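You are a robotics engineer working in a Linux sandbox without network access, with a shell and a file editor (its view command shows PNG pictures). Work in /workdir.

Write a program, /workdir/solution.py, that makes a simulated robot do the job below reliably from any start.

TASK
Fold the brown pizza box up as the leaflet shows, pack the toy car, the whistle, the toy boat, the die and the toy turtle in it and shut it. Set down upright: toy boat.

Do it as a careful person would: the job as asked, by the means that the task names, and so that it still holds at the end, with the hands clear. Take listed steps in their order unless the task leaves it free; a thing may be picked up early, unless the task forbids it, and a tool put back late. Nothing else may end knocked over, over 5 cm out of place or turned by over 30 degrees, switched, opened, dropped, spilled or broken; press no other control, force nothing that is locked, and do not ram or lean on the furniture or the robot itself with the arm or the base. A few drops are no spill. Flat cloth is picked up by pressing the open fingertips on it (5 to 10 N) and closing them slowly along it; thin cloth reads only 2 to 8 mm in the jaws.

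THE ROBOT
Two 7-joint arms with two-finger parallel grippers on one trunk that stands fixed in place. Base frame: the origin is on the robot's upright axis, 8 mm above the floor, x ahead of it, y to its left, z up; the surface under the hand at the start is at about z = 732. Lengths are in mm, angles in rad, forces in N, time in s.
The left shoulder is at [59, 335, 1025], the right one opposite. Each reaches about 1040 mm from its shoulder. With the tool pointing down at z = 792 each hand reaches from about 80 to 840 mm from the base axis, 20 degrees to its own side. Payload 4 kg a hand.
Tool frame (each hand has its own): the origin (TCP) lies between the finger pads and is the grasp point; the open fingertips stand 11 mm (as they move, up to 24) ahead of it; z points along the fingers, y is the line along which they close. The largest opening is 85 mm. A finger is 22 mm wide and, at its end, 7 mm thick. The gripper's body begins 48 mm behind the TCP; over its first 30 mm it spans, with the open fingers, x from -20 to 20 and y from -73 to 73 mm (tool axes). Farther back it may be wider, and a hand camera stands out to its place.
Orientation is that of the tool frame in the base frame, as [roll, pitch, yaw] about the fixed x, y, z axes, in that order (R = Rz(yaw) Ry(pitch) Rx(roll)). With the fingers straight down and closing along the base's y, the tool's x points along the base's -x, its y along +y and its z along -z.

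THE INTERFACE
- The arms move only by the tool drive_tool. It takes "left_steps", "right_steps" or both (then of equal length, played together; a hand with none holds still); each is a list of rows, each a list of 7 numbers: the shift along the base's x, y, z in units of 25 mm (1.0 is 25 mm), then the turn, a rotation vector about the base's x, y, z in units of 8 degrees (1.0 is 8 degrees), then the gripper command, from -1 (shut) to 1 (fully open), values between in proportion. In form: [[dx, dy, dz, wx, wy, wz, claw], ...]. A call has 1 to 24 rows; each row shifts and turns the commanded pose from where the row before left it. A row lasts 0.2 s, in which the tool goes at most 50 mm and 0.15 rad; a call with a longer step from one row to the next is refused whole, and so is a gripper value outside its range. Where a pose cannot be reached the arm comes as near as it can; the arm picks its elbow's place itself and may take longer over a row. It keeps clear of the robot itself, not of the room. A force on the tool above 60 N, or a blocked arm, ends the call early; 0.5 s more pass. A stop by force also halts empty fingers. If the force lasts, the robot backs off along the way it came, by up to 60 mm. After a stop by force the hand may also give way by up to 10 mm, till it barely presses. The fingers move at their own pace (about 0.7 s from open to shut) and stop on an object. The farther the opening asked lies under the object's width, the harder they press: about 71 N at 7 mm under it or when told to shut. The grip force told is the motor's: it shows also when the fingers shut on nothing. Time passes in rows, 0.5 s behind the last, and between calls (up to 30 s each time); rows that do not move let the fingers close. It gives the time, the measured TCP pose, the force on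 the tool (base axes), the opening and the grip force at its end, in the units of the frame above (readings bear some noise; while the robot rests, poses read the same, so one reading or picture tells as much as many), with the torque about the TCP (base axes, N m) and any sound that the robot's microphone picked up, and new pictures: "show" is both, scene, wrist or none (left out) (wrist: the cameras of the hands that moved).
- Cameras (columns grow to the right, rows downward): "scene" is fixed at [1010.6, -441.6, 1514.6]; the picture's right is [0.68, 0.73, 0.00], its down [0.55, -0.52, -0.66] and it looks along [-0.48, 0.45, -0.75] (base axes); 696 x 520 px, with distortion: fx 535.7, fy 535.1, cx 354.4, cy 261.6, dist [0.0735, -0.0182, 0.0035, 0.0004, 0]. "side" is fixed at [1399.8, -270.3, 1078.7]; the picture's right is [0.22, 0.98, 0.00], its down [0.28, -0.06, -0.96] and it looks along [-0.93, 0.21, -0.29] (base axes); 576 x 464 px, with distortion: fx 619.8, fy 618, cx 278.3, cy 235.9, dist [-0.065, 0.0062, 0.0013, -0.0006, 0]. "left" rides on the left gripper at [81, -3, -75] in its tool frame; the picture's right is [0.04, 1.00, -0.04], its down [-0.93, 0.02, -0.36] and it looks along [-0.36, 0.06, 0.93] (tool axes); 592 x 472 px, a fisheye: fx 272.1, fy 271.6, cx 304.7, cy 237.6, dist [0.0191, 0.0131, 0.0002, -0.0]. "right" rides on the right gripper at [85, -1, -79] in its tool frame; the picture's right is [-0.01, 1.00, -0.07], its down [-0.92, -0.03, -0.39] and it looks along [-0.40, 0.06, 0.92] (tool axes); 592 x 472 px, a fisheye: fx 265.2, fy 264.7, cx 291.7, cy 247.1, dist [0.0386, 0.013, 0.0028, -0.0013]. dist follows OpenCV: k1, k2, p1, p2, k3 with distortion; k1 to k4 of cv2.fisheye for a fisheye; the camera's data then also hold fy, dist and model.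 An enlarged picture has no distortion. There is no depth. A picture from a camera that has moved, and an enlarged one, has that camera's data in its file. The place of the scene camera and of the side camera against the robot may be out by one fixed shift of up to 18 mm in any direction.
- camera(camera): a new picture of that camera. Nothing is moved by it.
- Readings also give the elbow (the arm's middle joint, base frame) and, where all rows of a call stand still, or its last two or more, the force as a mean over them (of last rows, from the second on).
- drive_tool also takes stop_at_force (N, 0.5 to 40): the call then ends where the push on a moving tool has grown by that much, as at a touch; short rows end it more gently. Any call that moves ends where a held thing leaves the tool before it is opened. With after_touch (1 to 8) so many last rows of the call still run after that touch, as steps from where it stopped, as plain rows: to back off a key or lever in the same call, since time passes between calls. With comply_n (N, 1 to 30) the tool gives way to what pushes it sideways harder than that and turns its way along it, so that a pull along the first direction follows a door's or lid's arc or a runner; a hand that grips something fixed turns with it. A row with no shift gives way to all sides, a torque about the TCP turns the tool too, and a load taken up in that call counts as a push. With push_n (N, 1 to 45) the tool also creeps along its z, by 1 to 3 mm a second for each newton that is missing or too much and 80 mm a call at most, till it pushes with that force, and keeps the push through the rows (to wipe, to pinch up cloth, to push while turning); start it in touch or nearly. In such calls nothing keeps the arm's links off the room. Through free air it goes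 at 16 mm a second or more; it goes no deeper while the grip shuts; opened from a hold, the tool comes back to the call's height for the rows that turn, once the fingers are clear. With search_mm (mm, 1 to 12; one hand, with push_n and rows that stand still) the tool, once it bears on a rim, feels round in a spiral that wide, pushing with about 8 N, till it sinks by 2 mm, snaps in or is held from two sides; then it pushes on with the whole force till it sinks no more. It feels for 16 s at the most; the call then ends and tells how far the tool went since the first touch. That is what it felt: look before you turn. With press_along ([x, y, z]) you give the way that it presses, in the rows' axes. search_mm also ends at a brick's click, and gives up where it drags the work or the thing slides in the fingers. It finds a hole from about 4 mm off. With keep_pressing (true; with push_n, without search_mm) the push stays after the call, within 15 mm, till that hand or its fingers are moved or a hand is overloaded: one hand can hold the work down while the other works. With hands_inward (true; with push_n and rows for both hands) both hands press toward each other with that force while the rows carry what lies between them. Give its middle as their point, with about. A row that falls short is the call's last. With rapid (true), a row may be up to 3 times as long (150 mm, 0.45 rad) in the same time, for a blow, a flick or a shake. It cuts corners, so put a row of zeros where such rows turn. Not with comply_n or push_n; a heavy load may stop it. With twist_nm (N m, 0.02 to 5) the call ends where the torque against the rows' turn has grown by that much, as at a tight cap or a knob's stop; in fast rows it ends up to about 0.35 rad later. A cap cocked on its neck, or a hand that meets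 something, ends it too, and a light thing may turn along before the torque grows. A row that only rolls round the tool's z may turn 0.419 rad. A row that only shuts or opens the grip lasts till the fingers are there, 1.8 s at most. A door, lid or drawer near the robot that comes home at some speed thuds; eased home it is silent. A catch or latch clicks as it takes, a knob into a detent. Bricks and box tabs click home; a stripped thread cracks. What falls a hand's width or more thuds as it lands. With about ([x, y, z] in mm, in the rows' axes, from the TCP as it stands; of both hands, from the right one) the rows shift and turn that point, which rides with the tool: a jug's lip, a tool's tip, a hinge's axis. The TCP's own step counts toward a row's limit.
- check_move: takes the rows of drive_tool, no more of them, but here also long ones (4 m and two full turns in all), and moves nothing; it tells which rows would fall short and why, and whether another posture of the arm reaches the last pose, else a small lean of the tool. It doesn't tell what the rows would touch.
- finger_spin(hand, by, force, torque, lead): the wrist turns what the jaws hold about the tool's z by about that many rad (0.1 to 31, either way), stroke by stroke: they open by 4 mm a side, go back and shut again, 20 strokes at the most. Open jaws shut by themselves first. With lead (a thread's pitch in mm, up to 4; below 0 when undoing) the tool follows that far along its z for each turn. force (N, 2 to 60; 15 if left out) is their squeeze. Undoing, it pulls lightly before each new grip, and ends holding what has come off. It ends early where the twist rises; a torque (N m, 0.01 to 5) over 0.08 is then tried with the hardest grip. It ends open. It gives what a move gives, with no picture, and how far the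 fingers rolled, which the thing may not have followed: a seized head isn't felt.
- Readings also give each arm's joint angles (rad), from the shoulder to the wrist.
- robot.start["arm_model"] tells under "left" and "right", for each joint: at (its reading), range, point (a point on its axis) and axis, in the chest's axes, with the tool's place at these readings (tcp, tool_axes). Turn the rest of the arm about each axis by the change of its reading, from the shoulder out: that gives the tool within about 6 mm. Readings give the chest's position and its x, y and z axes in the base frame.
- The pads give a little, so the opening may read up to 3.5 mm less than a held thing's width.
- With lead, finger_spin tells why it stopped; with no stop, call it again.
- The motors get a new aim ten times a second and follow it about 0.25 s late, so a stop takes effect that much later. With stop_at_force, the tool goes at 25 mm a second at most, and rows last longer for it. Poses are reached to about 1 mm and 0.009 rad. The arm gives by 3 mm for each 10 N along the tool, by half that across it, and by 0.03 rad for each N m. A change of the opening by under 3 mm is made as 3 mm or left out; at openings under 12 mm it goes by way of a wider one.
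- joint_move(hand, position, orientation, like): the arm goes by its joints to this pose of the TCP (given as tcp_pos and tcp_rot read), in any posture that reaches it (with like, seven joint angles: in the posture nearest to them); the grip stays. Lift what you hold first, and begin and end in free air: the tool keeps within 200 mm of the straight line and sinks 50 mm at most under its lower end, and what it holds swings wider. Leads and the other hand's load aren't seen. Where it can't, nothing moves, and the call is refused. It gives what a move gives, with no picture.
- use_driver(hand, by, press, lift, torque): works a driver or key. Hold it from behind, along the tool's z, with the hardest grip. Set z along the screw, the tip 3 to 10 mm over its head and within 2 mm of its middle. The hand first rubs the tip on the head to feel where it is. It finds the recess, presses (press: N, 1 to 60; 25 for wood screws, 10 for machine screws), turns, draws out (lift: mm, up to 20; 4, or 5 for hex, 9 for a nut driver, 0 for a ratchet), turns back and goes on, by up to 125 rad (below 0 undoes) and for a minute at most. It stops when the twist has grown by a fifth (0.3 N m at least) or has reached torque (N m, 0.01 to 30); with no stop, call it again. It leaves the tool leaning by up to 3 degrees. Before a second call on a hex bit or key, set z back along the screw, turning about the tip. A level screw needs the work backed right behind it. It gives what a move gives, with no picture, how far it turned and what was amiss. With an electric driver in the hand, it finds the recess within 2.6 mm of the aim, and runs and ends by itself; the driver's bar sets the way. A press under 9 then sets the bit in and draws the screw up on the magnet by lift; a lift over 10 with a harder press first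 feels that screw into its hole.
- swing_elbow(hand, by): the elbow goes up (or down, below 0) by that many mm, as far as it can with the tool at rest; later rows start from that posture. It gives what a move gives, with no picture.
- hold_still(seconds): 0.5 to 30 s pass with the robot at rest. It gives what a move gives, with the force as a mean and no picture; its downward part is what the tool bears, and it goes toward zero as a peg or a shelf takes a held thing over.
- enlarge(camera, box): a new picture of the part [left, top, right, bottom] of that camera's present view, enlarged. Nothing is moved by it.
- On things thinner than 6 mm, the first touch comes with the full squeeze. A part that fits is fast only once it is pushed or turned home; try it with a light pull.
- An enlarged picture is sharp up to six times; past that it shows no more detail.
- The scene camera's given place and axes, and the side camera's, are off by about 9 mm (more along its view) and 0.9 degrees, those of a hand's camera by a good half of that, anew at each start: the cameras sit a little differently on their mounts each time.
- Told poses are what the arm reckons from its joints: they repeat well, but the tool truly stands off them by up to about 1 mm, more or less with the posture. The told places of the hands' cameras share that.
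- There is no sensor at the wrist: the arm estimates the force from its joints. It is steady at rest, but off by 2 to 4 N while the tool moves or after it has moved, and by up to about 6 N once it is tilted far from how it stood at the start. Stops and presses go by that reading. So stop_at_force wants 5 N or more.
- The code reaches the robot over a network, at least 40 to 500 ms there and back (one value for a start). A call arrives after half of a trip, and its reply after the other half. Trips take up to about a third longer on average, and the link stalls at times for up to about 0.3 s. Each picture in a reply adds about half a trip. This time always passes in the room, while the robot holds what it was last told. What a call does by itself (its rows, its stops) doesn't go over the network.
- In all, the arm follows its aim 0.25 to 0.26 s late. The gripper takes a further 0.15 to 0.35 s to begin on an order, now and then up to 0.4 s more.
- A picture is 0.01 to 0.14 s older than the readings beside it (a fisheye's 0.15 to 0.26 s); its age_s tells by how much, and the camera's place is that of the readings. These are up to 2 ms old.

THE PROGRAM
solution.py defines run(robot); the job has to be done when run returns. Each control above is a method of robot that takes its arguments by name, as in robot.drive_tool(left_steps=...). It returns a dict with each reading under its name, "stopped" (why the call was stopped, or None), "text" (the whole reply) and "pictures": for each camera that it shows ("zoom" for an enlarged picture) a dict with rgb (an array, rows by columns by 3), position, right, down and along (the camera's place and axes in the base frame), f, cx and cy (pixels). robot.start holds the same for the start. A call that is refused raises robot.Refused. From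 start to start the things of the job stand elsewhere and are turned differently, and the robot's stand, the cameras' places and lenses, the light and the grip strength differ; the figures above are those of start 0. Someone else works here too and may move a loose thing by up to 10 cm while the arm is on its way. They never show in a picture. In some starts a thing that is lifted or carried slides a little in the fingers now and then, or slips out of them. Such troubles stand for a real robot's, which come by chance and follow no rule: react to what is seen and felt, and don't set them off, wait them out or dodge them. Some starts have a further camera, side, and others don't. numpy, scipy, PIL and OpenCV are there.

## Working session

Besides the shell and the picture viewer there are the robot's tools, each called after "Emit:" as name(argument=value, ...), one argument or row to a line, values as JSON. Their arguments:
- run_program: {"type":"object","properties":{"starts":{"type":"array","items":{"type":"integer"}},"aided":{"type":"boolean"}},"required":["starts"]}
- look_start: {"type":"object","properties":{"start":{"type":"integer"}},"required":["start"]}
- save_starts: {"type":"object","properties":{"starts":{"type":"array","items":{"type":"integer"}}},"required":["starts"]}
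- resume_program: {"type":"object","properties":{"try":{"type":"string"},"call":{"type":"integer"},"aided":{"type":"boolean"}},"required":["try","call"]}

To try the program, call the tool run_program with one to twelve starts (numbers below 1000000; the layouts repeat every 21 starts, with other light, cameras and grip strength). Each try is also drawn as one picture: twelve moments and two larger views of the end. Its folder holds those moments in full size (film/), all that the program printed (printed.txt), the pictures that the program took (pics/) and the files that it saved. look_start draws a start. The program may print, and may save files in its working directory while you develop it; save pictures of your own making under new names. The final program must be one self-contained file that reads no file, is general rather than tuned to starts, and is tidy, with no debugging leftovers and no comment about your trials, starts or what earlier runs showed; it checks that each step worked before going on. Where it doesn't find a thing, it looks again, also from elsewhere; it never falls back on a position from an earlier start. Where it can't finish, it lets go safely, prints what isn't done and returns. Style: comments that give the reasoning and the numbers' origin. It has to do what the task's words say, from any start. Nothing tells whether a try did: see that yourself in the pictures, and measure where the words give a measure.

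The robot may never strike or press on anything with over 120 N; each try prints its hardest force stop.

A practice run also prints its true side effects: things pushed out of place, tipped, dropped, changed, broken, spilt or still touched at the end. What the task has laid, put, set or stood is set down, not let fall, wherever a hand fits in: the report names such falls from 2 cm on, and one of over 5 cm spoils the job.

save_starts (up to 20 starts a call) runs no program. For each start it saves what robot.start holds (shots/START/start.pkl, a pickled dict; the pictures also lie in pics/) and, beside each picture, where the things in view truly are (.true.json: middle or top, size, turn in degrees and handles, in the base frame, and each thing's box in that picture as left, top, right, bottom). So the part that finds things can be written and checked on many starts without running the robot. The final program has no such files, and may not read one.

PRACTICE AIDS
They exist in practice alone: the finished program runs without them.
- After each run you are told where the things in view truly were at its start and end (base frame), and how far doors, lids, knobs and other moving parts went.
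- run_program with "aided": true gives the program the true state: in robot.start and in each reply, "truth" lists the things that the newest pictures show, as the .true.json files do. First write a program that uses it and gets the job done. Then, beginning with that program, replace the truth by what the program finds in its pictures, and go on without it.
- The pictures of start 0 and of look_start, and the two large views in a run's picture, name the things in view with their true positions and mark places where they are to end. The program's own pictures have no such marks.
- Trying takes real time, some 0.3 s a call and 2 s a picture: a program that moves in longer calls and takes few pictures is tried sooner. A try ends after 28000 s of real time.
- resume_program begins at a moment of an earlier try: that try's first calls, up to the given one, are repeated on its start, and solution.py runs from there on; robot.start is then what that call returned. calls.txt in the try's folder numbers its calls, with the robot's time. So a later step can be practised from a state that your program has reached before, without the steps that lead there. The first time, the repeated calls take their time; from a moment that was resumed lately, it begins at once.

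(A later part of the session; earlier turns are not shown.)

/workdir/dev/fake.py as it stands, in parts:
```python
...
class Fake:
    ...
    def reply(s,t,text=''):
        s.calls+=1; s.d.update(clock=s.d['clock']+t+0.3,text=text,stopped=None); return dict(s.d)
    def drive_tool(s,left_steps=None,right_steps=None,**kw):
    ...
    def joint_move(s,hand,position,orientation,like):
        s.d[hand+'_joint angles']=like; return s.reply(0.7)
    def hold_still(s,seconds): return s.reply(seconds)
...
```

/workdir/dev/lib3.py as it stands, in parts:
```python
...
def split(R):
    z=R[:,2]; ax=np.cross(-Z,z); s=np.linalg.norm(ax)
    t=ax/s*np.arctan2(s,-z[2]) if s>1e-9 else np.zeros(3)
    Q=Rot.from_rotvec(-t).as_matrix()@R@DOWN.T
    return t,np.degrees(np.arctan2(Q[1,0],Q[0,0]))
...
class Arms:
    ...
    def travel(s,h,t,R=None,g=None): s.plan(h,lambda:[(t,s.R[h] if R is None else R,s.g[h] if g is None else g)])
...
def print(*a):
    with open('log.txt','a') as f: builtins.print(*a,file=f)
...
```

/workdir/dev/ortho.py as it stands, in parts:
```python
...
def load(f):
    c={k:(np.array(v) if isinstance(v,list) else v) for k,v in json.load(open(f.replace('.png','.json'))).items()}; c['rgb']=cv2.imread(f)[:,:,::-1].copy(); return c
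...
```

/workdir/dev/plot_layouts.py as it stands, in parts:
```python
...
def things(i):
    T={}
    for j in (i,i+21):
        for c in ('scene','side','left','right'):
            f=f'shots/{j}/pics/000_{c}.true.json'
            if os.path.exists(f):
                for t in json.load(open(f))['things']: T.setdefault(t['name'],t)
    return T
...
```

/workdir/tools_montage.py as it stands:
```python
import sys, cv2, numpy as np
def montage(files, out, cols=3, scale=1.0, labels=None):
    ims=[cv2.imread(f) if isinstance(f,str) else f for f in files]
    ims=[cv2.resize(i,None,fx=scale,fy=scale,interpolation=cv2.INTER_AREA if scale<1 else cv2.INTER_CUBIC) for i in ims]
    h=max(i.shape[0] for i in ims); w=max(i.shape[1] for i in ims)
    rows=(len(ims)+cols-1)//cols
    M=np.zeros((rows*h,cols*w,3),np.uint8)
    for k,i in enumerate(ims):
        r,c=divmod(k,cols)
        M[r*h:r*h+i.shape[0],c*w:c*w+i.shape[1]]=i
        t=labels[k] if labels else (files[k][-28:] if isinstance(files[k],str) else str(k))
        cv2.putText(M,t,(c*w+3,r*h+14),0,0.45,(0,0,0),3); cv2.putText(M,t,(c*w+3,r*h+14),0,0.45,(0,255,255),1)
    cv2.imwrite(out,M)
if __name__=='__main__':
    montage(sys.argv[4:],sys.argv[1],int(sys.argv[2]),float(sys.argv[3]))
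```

View /workdir/v/lay.png

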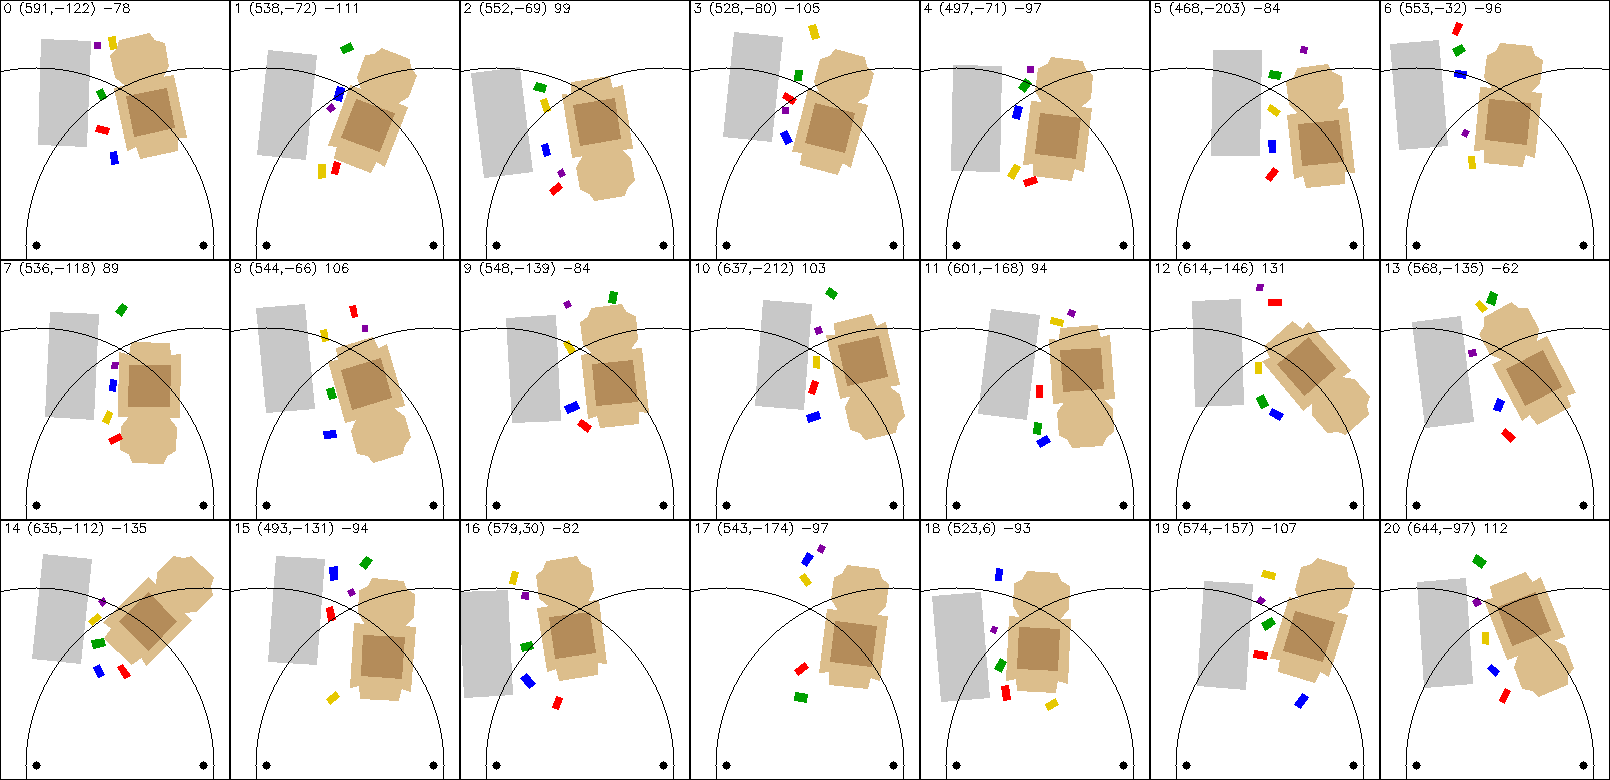

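```bash
cd /workdir && python3 tools_montage.py v/m1.png 5 0.56 $(for i in $(seq 0 19); do echo shots/$i/pics/000_scene.png; done); cat dev/ortho.py; python3 - <<'E'
import pickle
s=pickle.load(open('/workdir/shots/0/start.pkl','rb'))
print(s.keys()); 
for c,p in s['pictures'].items(): print(c,{k:(v if k!='rgb' else v.shape) for k,v in p.items()})
E
```

```text
import sys; sys.path.insert(0,'/workdir/dev')
from lib1 import *
from builtins import print
def load(f):
    c={k:(np.array(v) if isinstance(v,list) else v) for k,v in json.load(open(f.replace('.png','.json'))).items()}; c['rgb']=cv2.imread(f)[:,:,::-1].copy(); return c
def ortho(c,B,x0,x1,y0,y1,s,z=3):
    xs=np.arange(x0,x1,1/s); ys=np.arange(y1,y0,-1/s); G=np.stack([*np.meshgrid(xs,ys),np.full((len(ys),len(xs)),z)],-1)
    uv=project(c,G.reshape(-1,3)@B.R.T+B.o).reshape(len(ys),len(xs),2).astype(np.float32)
    return cv2.remap(c['rgb'][:,:,::-1].copy(),uv[...,0],uv[...,1],cv2.INTER_CUBIC)
if __name__=='__main__':
    B=Frame([497,-71,737],-97)
    ims=[]
    for f,y0,y1 in (('004',-180,80),('002',60,320)):
        im=ortho(load(f'runs/005_start4/pics/{f}_zoom.png'),B,-135,135,y0,y1,3.5)
        for x in range(-130,131,10):
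            for y in range(y0,y1,10): cv2.circle(im,(int((x+135)*3.5),int((y1-y)*3.5)),2 if x%50==0 and y%50==0 else 1,(255,0,0),-1)
        for y in range(y0,y1,20): cv2.putText(im,str(y),(480,int((y1-y)*3.5)),0,0.4,(0,0,0))
        ims.append(im)
    cv2.imwrite('v/m2.png',np.hstack(ims))
dict_keys(['stopped', 'text', 'clock', 'left_tcp_pos', 'left_tcp_rot', 'left_contact_force', 'left_torque', 'left_opening', 'left_gripper_force', 'left_joint angles', 'left_elbow', 'right_tcp_pos', 'right_tcp_rot', 'right_contact_force', 'right_torque', 'right_opening', 'right_gripper_force', 'right_joint angles', 'right_elbow', 'chest position', 'chest axes', 'pictures', 'arm_model'])
scene {'position': array([1010.6, -441.6, 1514.6]), 'right': array([0.6834, 0.73  , 0.    ]), 'down': array([ 0.5503, -0.5151, -0.6571]), 'along': array([-0.4797,  0.4491, -0.7538]), 'f': 535.7, 'cx': 354.4, 'cy': 261.6, 'fy': 535.1, 'dist': array([ 0.0735, -0.0182,  0.0035,  0.0004,  0.    ]), 'model': 'radial', 'age_s': 0.073, 'rgb': (520, 696, 3)}
right {'position': array([ 429.4, -179.2, 1095.3]), 'right': array([0.0069, 0.9972, 0.0742]), 'down': array([ 0.9185, -0.0356,  0.3939]), 'along': array([ 0.3955,  0.0654, -0.9161]), 'f': 265.2, 'cx': 291.7, 'cy': 247.1, 'fy': 264.7, 'dist': array([ 0.0386,  0.013 ,  0.0028, -0.0013]), 'model': 'fisheye', 'age_s': 0.158, 'rgb': (472, 592, 3)}
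left {'position': array([ 407.8,  233.1, 1142.7]), 'right': array([-0.0385,  0.9982,  0.0451]), 'down': array([0.9316, 0.0195, 0.3631]), 'along': array([ 0.3615,  0.056 , -0.9307]), 'f': 272.1, 'cx': 304.7, 'cy': 237.6, 'fy': 271.6, 'dist': array([ 0.0191,  0.0131,  0.0002, -0.    ]), 'model': 'fisheye', 'age_s': 0.251, 'rgb': (472, 592, 3)}
side {'position': array([1399.8, -270.3, 1078.7]), 'right': array([0.2215, 0.9752, 0.    ]), 'down': array([ 0.2807, -0.0637, -0.9577]), 'along': array([-0.9339,  0.2121, -0.2878]), 'f': 619.8, 'cx': 278.3, 'cy': 235.9, 'fy': 618.0, 'dist': array([-0.065 ,  0.0062,  0.0013, -0.0006,  0.    ]), 'model': 'radial', 'age_s': 0.073, 'rgb': (464, 576, 3)}
```

View /workdir/v/m1.png

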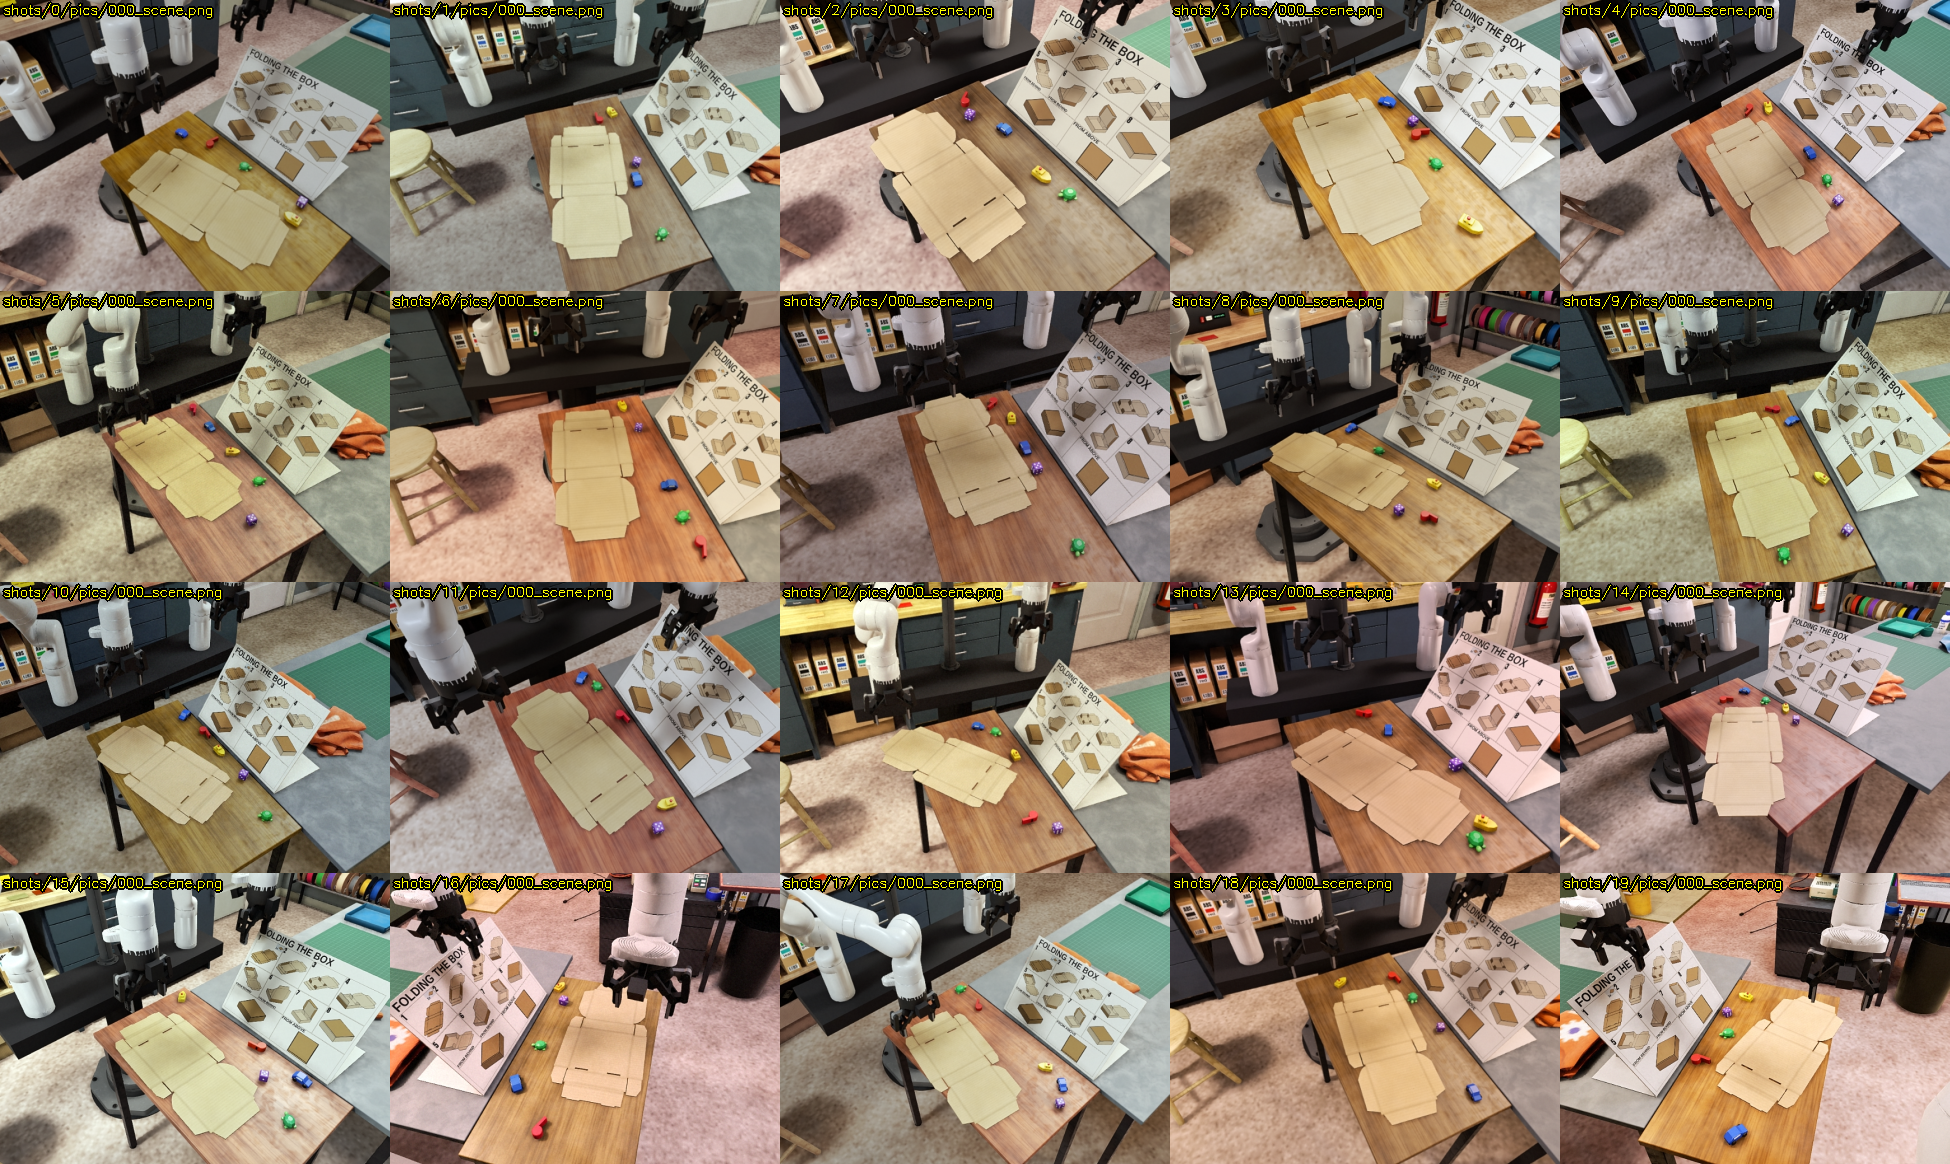

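```bash
mkdir -p /workdir/dev/src && cd /workdir/dev/src && cat > a_head.py <<'E'
"""Fold the pizza box as its leaflet shows, pack five toys in it and shut it.

The order is the leaflet's: sides, ears, front wall, inner wall, back wall, wings and
flap, then the toys, then the lid. One hand always holds the light box while the other
folds. Card springs back by nearly half, so each crease is bent well past square.

The box is followed by fitting a jointed model of it to the edges in the pictures. That
gives its place before each step and the angles of its creases after it.

Lengths are in mm and angles in degrees, but for the joints' (rad).
"""
import itertools
import re

import cv2
import numpy as np
from scipy.spatial.transform import Rotation

X, Y, Z = np.eye(3)
HANDS = ('left', 'right')
OTHER = {'left': 'right', 'right': 'left'}


class Failed(Exception):
    """A step did not work, or cannot be done safely."""


def vec(*numbers):
    return np.array(numbers, float)


def unit(v):
    return v / np.linalg.norm(v)


def cos_sin(degrees):
    return np.cos(np.radians(degrees)), np.sin(np.radians(degrees))


def turn(axis, degrees):
    """The matrix that turns about an axis."""
    return Rotation.from_rotvec(unit(axis) * np.radians(degrees)).as_matrix()


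def towards(start, end, degrees):
    """The direction that lies so many degrees from one unit vector to a second, square one."""
    c, s = cos_sin(degrees)
    return c * start + s * end


def wrapped(degrees):
    return (degrees + 180) % 360 - 180


class Blocks:
    """Cuboids to keep clear of, each given as (middle, axes in columns, half sizes)."""

    def __init__(self, blocks):
        self.middles, self.axes, self.halves = (np.array(part, float) for part in zip(*blocks))

    def distance(self, points):
        local = (points - self.middles[:, None]) @ self.axes
        outside = np.maximum(0, abs(local) - self.halves[:, None])
        return np.linalg.norm(outside, axis=2).min(axis=0)


E
cat > b_box.py <<'E'
# ---------------------------------------------------------------------------------------
# The box. Its frame lies on the table under the middle of its base: x across, y to the
# lid, z up. The figures are measured on the die-cut blank.

CARD = 3.0          # thickness; the creases turn about the card's middle
HALF = 81.5         # from the middle to each of the base's four creases
SIDE_EDGE = 122.7   # from the middle to a flat side's outer edge
WALL = 41.2         # a wall, from its crease to its top
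EAR = 78.0          # from the middle to the ears' creases
RIM = 6.8           # the strip between front wall and inner wall
FRONT = -78.0       # the middle of the finished double front wall
LID = 153.3         # from the lid's crease to the flap's
WING = 77.0         # from the middle to a wing's crease


def mirrored(outline):
    return [(-x, y) for x, y in reversed(outline)]


def whole(right_half):
    return right_half + mirrored(right_half)


def cut_blank():
    """Each panel: its parent, a point on its crease, the way out from there, its outline."""
    panels = {
        'base': (None, None, None, whole([(HALF, -HALF), (HALF, HALF)])),
        'front': ('base', -HALF * Y, -Y, whole([(83, -122.6), (83, -HALF)])),
        'rim': ('front', -122.6 * Y, -Y, whole([(79, -129.4), (79, -122.6)])),
        'inner': ('rim', -129.4 * Y, -Y, whole([(76, -167), (79, -129.4)])),
        'back': ('base', HALF * Y, Y, whole([(83, HALF), (83, 122.8)])),
        'lid': ('back', 122.8 * Y, Y, whole([(WING, 122.8), (WING, 276.1)])),
        'flap': ('lid', 276.1 * Y, Y, whole([(72, 276.1), (61, 308)])),
    }
    pairs = {
        'side': ('base', HALF * X, X, [(HALF, -EAR), (SIDE_EDGE, -EAR), (SIDE_EDGE, EAR), (HALF, EAR)]),
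        'front ear': ('side', -EAR * Y, -Y, [(84.5, -EAR), (84.5, -130), (121, -130), (121, -EAR)]),
        'back ear': ('side', EAR * Y, Y, [(121, EAR), (121, 125), (84.5, 125), (84.5, EAR)]),
        'wing': ('lid', WING * X, X, [(WING, 128), (110, 165), (110, 256), (WING, 268)]),
    }
    for (name, (parent, crease, out, outline)), side in itertools.product(pairs.items(), (1, -1)):
        flip = vec(side, 1, 1)
        panels[name, side] = ((parent, side) if parent in pairs else parent, crease * flip,
                              out * flip, outline if side > 0 else mirrored(outline))
    return panels


PANELS = cut_blank()


class Box:
    """Where the box stands and how far each crease is folded (0 is flat)."""

    def __init__(self, origin, yaw, folds=None):
        self.origin, self.yaw = np.array(origin, float), yaw
        self.axes = turn(Z, yaw)
        self.x, self.y = self.axes[:, 0], self.axes[:, 1]
        self.folds = dict(folds or dict.fromkeys(PANELS, 0.0))

    def __call__(self, x, y, z):
        return self.origin + self.axes @ (x, y, z)

    def local(self, point):
        return (point - self.origin) @ self.axes

    def frames(self):
        """For each panel, the turn and shift that take it from the flat blank into the room."""
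        frames = {'base': (self.axes, self.origin)}
        for name, (parent, crease, out, _) in PANELS.items():
            if parent:
                axes, shift = frames[parent]
                fold, pivot = turn(np.cross(out, Z), self.folds[name]), crease + CARD / 2 * Z
                frames[name] = axes @ fold, shift + axes @ (pivot - fold @ pivot)
        return frames

    def blocks(self):
        blocks = []
        for name, (axes, shift) in self.frames().items():
            low, high = np.min(PANELS[name][3], axis=0), np.max(PANELS[name][3], axis=0)
            blocks.append((shift + axes @ vec(*(low + high), CARD) / 2, axes,
                           vec(*(high - low), CARD) / 2))
        return blocks


# Length, width and height of each toy, good to some percent, in the task's order.
TOYS = {'toy car': (48, 28, 22), 'whistle': (51, 25, 18), 'toy boat': (49, 25, 28),
        'die': (24, 24, 24), 'toy turtle': (44, 30, 20)}


class Toy:
    def __init__(self, name, foot, yaw):
        self.name, self.foot, self.yaw = name, foot, yaw
        self.size = vec(*TOYS[name])

    def block(self):
        return self.foot + Z * self.size[2] / 2, turn(Z, self.yaw), self.size / 2


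def leaflet_block(foot, yaw):
    """The leaflet, 420 by 328, leans back on a stand at 54 degrees from the middle of its foot."""
    axes = turn(Z, yaw) @ turn(X, 54)
    return foot + 164 * axes[:, 1], axes, vec(210, 164, 0)


E
cat > c_arms.py <<'E'
# ---------------------------------------------------------------------------------------
# The arms. A pose is (point between the fingertips, tool axes, opening).

DOWN = np.diag([-1.0, 1, -1])   # the tool's axes with the fingers straight down

# Balls that cover gripper, camera and wrist (tool x, y, z, radius), and balls that cover
# the arm (weights of shoulder, elbow and wrist, radius).
HAND_BALLS = vec((0, 40, -55, 32), (0, -40, -55, 32), (0, 0, -95, 46), (0, 0, -145, 48),
                 (0, 0, -195, 48), (0, 0, -250, 55), (-50, 0, -135, 36), (85, 0, -85, 28),
                 (55, 25, -150, 28), (55, -25, -150, 28))
ARM_BALLS = vec((0, 0, 1, 62), (0, .2, .8, 52), (0, .4, .6, 48), (0, .6, .4, 50),
                (0, .8, .2, 55), (.25, .75, 0, 60), (.5, .5, 0, 55), (0, 1, 0, 72))
RADII = np.r_[HAND_BALLS[:, 3], ARM_BALLS[:, 3]]
WRIST = 309   # from the TCP back to the middle of the wrist

# A route's margin is its least gap in mm, or its least way to a joint's limit in 0.01 rad.
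# The arm model is good to about 6 mm; more than 20 is not worth searching for.
LEAST_MARGIN, GOOD_MARGIN = 4, 20


def tip_ahead(opening):
    """How far the fingertips stand ahead of the TCP: they swing on links 57 mm long."""
    return np.sqrt(57.15 ** 2 - (opening / 2 - 5.3) ** 2) - 32.8


def upright(camera):
    """Tool axes with the fingers down and the camera on the given side."""
    return np.stack([camera, np.cross(camera, Z), -Z], axis=1)


def leaned(axes, way, degrees):
    """These tool axes with the hand's body leaned over that way."""
    return turn(np.cross(Z, way), degrees) @ axes


def coming_from(back, camera):
    """Tool axes with the hand's body that way from the tips, and the camera near that side."""
    x = unit(camera - back * (camera @ back))
    return np.stack([x, np.cross(x, back), -back], axis=1)


def tilt_and_yaw(axes):
    normal = np.cross(axes[:, 2], Z)
    sine = np.linalg.norm(normal)
    tilt = normal / max(sine, 1e-9) * np.arctan2(sine, -axes[2, 2])
    level = Rotation.from_rotvec(-tilt).as_matrix() @ axes @ DOWN
    return tilt, np.degrees(np.arctan2(level[1, 0], level[0, 0]))


def shifted(pose, shift):
    return pose[0] + shift, pose[1], pose[2]


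def opened(pose, opening):
    return pose[0], pose[1], opening


def rows_along(start, way, step=40, turn_step=0.14, long_way=False):
    """Cut a way into rows of (TCP, axes, opening). Tilt and yaw are blended apart, so a hand
    that turns round never leans more than at either end."""
    rows = []
    for (tip0, axes0, gap0), (tip1, axes1, gap1) in zip([start] + way, way):
        (tilt0, yaw0), (tilt1, yaw1) = tilt_and_yaw(axes0), tilt_and_yaw(axes1)
        spin = wrapped(yaw1 - yaw0)
        if long_way and abs(spin) > 1:
            spin -= 360 * np.sign(spin)
        angle = (1.05 * np.hypot(np.linalg.norm(tilt1 - tilt0), np.radians(spin))
                 + 0.3 * np.linalg.norm(np.cross(tilt0, tilt1)))
        count = int(max(1, np.ceil(np.linalg.norm(tip1 - tip0) / step - 1e-6),
                        np.ceil(angle / turn_step)))
        for part in np.arange(1, count + 1) / count:
            axes = (Rotation.from_rotvec(tilt0 + (tilt1 - tilt0) * part).as_matrix()
                    @ turn(Z, yaw0 + spin * part) @ DOWN)
            gap = gap0 + (gap1 - gap0) * part
            rows.append((tip0 + (tip1 - tip0) * part - axes[:, 2] * tip_ahead(gap), axes, gap))
    return rows


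def finger_points(opening):
    """Points along the fingers' edges, in the tool frame. The pads are 38 long, 22 wide and
    7.5 thick; behind them the links spread to the gripper's body."""
    back = np.arange(0, 73, 8)
    wide = np.interp(back, (38, 48), (11, 19))
    outer = opening / 2 + np.interp(back, (32, 48, 72), (7.5, 22, 48 - opening / 4))
    return np.vstack([np.stack([x * wide, y * across, tip_ahead(opening) - back], axis=1)
                      for x in (1, -1) for y in (1, -1)
                      for across in (outer, np.full(len(back), opening / 2))])


class Chain:
    """One arm's joints, to try a route out before the arm goes along it."""

    def __init__(self, model, chest, chest_axes):
        to_base = np.array(chest_axes)
        self.rest, self.limits = np.array(model['at']), np.array(model['range'])
        self.points = model['point'] @ to_base + chest
        self.spins = np.array([unit(axis) for axis in model['axis'] @ to_base])
        self.crosses = [np.cross(np.eye(3), spin) for spin in self.spins]
        self.tcp, self.tool = model['tcp'] @ to_base + chest, (model['tool_axes'] @ to_base).T
        self.shoulder = self.points[1]

    def forward(self, joints):
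        """TCP, tool axes, and each joint's point and axis."""
        axes, shift = np.eye(3), np.zeros(3)
        points, spins = np.empty((7, 3)), np.empty((7, 3))
        for i, (angle, cross) in enumerate(zip(joints - self.rest, self.crosses)):
            points[i], spins[i] = axes @ self.points[i] + shift, axes @ self.spins[i]
            axes = axes + axes @ (np.sin(angle) * cross + (1 - np.cos(angle)) * cross @ cross)
            shift = points[i] - axes @ self.points[i]
        return axes @ self.tcp + shift, axes @ self.tool, points, spins

    def step(self, joints, tcp, tool):
        """The joints after a row, and their margin. The robot moves them as little as it can."""
        for _ in range(2):
            at, axes, points, spins = self.forward(joints)
            jacobian = np.vstack([np.cross(spins, at - points).T / 1000, spins.T])
            miss = np.r_[(tcp - at) / 1000, Rotation.from_matrix(tool @ axes.T).as_rotvec()]
            joints = joints + jacobian.T @ np.linalg.solve(
                jacobian @ jacobian.T + 1e-4 * np.eye(6), miss)
        if np.linalg.norm(miss[:3]) > 0.02:
            return joints, -100
        return joints, 100 * min(min(joints - self.limits[:, 0]), min(self.limits[:, 1] - joints))

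    def swing(self, joints, third):
        """Postures, 0.35 rad apart, that swing the elbow round with the tool at rest till the
        third joint reads so much. None if a limit is in the way."""
        tcp, tool = self.forward(joints)[:2]
        postures = [joints]
        for _ in range(80):
            if abs(joints[2] - third) < 0.03:
                return postures[1:] + ([] if joints is postures[-1] else [joints])
            push = np.clip(2 * (third - joints[2]), -0.3, 0.3)
            joints, margin = self.step(joints + push * np.eye(7)[2], tcp, tool)
            if margin < 3:
                break
            if abs(joints - postures[-1]).max() > 0.35:
                postures.append(joints)
        return None

    def balls(self, joints):
        tcp, tool, points, _ = self.forward(joints)
        return np.vstack([tcp + HAND_BALLS[:, :3] @ tool.T, ARM_BALLS[:, :3] @ points[[1, 3, 5]]])


class Arms:
    """Moves the hands. Rows count from the commanded pose, which lies deeper than the measured
    one while a hand presses, so that pose is kept here."""

    def __init__(self, robot):
        self.robot, self.reading, self.clicks = robot, robot.start, 0
        self.chains = {hand: Chain(robot.start['arm_model'][hand], robot.start['chest position'],
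                                   robot.start['chest axes']) for hand in HANDS}
        self.told = {hand: (*self.measured(hand), min(85, self.opening(hand))) for hand in HANDS}
        self.leaflet = None

    def take(self, reply):
        self.reading = reply
        self.clicks += sum(line.count('click') for line in reply['text'].split('\n')
                           if line.startswith('heard'))

    def measured(self, hand):
        return (vec(*self.reading[hand + '_tcp_pos']),
                Rotation.from_euler('xyz', self.reading[hand + '_tcp_rot']).as_matrix())

    def opening(self, hand):
        return self.reading[hand + '_opening']

    def joints(self, hand):
        return vec(*self.reading[hand + '_joint angles'])

    def force(self, hand):
        return vec(*self.reading[hand + '_contact_force'])

    def tip(self, hand):
        tcp, axes = self.measured(hand)
        return tcp + axes[:, 2] * tip_ahead(self.opening(hand))

    def pose(self, hand):
        tcp, axes, opening = self.told[hand]
        return tcp + axes[:, 2] * tip_ahead(opening), axes, opening

    def balls(self, hand):
        return self.chains[hand].balls(self.joints(hand))

    def wait(self, seconds):
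        self.take(self.robot.hold_still(seconds=seconds))

    def steps(self, hand, rows):
        """Rows as drive_tool wants them, none longer than it allows."""
        steps = []
        for tcp, axes, opening in rows:
            was_at, was_turned, _ = self.told[hand]
            shift, spin = tcp - was_at, Rotation.from_matrix(axes @ was_turned.T).as_rotvec()
            shift = shift / max(1, np.linalg.norm(shift) / 49.5)
            spin = spin / max(1, np.linalg.norm(spin) / 0.148)
            steps.append(np.r_[shift / 25, np.degrees(spin) / 8,
                               np.clip(opening / 42.5 - 1, -1, 1)].tolist())
            self.told[hand] = (was_at + shift, Rotation.from_rotvec(spin).as_matrix() @ was_turned,
                               opening)
        return steps

    def play(self, hand, rows, carrying=False, **feel):
        """Go through the rows. Returns whether a touch that was asked for ended them."""
        other, press = OTHER[hand], None
        while rows:
            steps = {hand + '_steps': self.steps(hand, rows[:24])}
            if press:
                steps[other + '_steps'] = self.steps(other, [press] * len(rows[:24]))
            self.take(self.robot.drive_tool(**steps, **feel))
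            why, text = self.reading['stopped'], self.reading['text']
            if 'out of reach' in text or 'leant' in text:
                why = 'it cannot get there'
            if not why:
                rows, press = rows[24:], None
                continue
            # Any stop takes both hands' commanded poses back to where they are.
            press = self.told[other]
            self.told = {h: (*self.measured(h), self.told[h][2]) for h in HANDS}
            if feel:
                return True
            if carrying or 'left the tool' not in why:
                raise Failed(f'the {hand} hand was stopped: {why}')
            # Card that was only pushed has left the fingers: go on, with the other's press.
            rows = rows[max(1, int(re.search(r'row (\d+)', text).group(1)) - 1):]
        return False

    def follow(self, hand, way, step=40, **how):
        return self.play(hand, rows_along(self.pose(hand), list(way), step), **how)

    def shift(self, hand, shift, step=40, **how):
        return self.follow(hand, [shifted(self.pose(hand), shift)], step, **how)

    def grip(self, hand, opening):
        """Move the fingers with their tips staying level, and give the opening they get to."""
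        self.follow(hand, [opened(self.pose(hand), opening)] * 2)
        return self.opening(hand)

    def hand_margin(self, hand, rows, things):
        """The part of the margin that needs no joints. Arm straight and arm folded, the wrist
        is 735 and 243 from the shoulder. Things on the table are known better than the arm's
        shape, so a gap to them counts 2.5 times."""
        margin = GOOD_MARGIN
        for tcp, axes, opening in rows:
            reach = np.linalg.norm(tcp - WRIST * axes[:, 2] - self.chains[hand].shoulder)
            balls, radii = tcp + HAND_BALLS[:, :3] @ axes.T, HAND_BALLS[:, 3]
            margin = min(margin, 735 - reach, reach - 243, *(self.leaflet.distance(balls) - radii))
            if things:
                fingers = tcp + finger_points(opening) @ axes.T
                margin = min(margin, 2.5 * things.distance(fingers).min(),
                             2.5 * (things.distance(balls) - radii).min())
            if margin < LEAST_MARGIN:
                break
        return margin

    def arm_margin(self, hand, joints, rows, floor):
        """The margin of the joints, to the other arm and to the leaflet. The elbow is kept above
        the shoulder, where there is no furniture. Gives up under the floor."""
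        chain, others, margin = self.chains[hand], self.balls(OTHER[hand]), GOOD_MARGIN
        for tcp, axes, _ in rows:
            joints, to_limit = chain.step(joints, tcp, axes)
            balls = chain.balls(joints)
            apart = np.linalg.norm(balls[:, None] - others, axis=2) - RADII - RADII[:, None]
            margin = min(margin, to_limit, apart.min(), *(self.leaflet.distance(balls) - RADII),
                         (balls[-1, 2] - chain.shoulder[2] - 25) / 4)
            if margin < floor:
                break
        return margin

    def travels(self, hand, goal, things):
        """For either way of turning, the best of a straight way to the goal and some over the
        top, as (rows, margin, cost)."""
        start = self.pose(hand)
        for long_way in (False, True):
            found = []
            for rise in (0, 50, 110, 180):
                top = min(start[0][2], goal[0][2]) + rise
                way = [shifted(end, Z * max(0, top - end[0][2])) for end in (start, goal) if rise]
                rows = rows_along(start, way + [goal], long_way=long_way)
                found.append((rows, self.hand_margin(hand, rows, things), 2 * long_way + rise / 100))
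                if found[-1][1] >= GOOD_MARGIN:
                    break
            yield max(found, key=lambda travel: travel[1] - travel[2])

    def prepare(self, hand, routes, things, touching=True, carrying=False):
        """Choose among routes, each a list of legs, each a list of poses; go to the first pose of
        the best and return its legs. Earlier routes are preferred. The way there keeps clear of
        the things, and so does a route that is not meant to touch them."""
        chain, joints = self.chains[hand], self.joints(hand)
        swings = [[]] + list(filter(None, (chain.swing(joints, j) for j in (0, .4, -.4, .8, -.8))))
        best, best_score, rank = None, -np.inf, -1
        for legs in routes:
            first, *rest = itertools.chain(*legs)
            work = rows_along(first, [first] + rest, 60 if touching else 15, 0.25)
            work_margin = self.hand_margin(hand, work, None if touching else things)
            if work_margin < LEAST_MARGIN:
                continue
            rank += 1
            if GOOD_MARGIN - rank / 2 <= best_score:
                break
            if work_margin - rank / 2 <= best_score:
                continue
            for (rows, travel_margin, cost), (k, swing) in itertools.product(
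                    self.travels(hand, first, things), enumerate(swings)):
                cost += (rank + k) / 2
                floor, margin = max(LEAST_MARGIN, best_score + cost), min(work_margin, travel_margin)
                if margin > floor:
                    margin = min(margin, self.arm_margin(hand, ([joints] + swing)[-1], rows + work, floor))
                if margin > floor:
                    best, best_score = (legs, rows, swing), margin - cost
        if not best:
            raise Failed(f'the {hand} hand has no clear way')
        legs, rows, swing = best
        tcp, axes, _ = self.told[hand]
        for posture in swing:
            self.take(self.robot.joint_move(
                hand=hand, position=tcp.tolist(), like=posture.tolist(),
                orientation=Rotation.from_matrix(axes).as_euler('xyz').tolist()))
        self.play(hand, rows, carrying)
        self.score = best_score, rank, len(rows), len(swing)  #DEV
        return legs


E
cd /workdir; grep -rh "left the tool\|heard\|out of reach\|leant" runs/*/log.txt | cut -c1-260 | sort | uniq -c | sort -rn | head -12
```

```text
      3    ! stopped in row 3 (right hand): the held thing left the tool; the commanded pose is now the measured one
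      2    ! the left upper arm leant on something, up to 5 N | hardest press of base, trunk or arm so far: 69 N
      2    ! heard: click, click
      1    ! the left upper arm leant on something, up to 7 N | hardest press of base, trunk or arm so far: 69 N
      1    ! the left forearm leant on something, up to 69 N | hardest press of base, trunk or arm so far: 69 N | stopped in row 2 (left hand): the arm was blocked (forearm on something outside); the commanded pose is now the measured one
      1    ! the left forearm leant on something, up to 54 N | hardest press of base, trunk or arm so far: 54 N
      1    ! the left forearm leant on something, up to 29 N | stopped in row 4 (left hand): the arm was blocked; the commanded pose is now the measured one
      1    ! the left forearm leant on something, up to 12 N
      1    ! stopped in row 5 (right hand): the held thing left the tool; the commanded pose is now the measured one
      1    ! stopped in row 1 (right hand): the held thing left the tool; the commanded pose is now the measured one
      1    ! left hand out of reach, approached as far as the arm can: row 5 (row 5: joint 7 at its end (1 is at the shoulder); short by 33.0 mm and 0.0 rad) | hardest press of base, trunk or arm so far: 69 N
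      1    ! left hand out of reach, approached as far as the arm can: row 4 (row 4: joint 7 at its end (1 is at the shoulder); short by 9.0 mm and 0.0 rad) | hardest press of base, trunk or arm so far: 69 N
```

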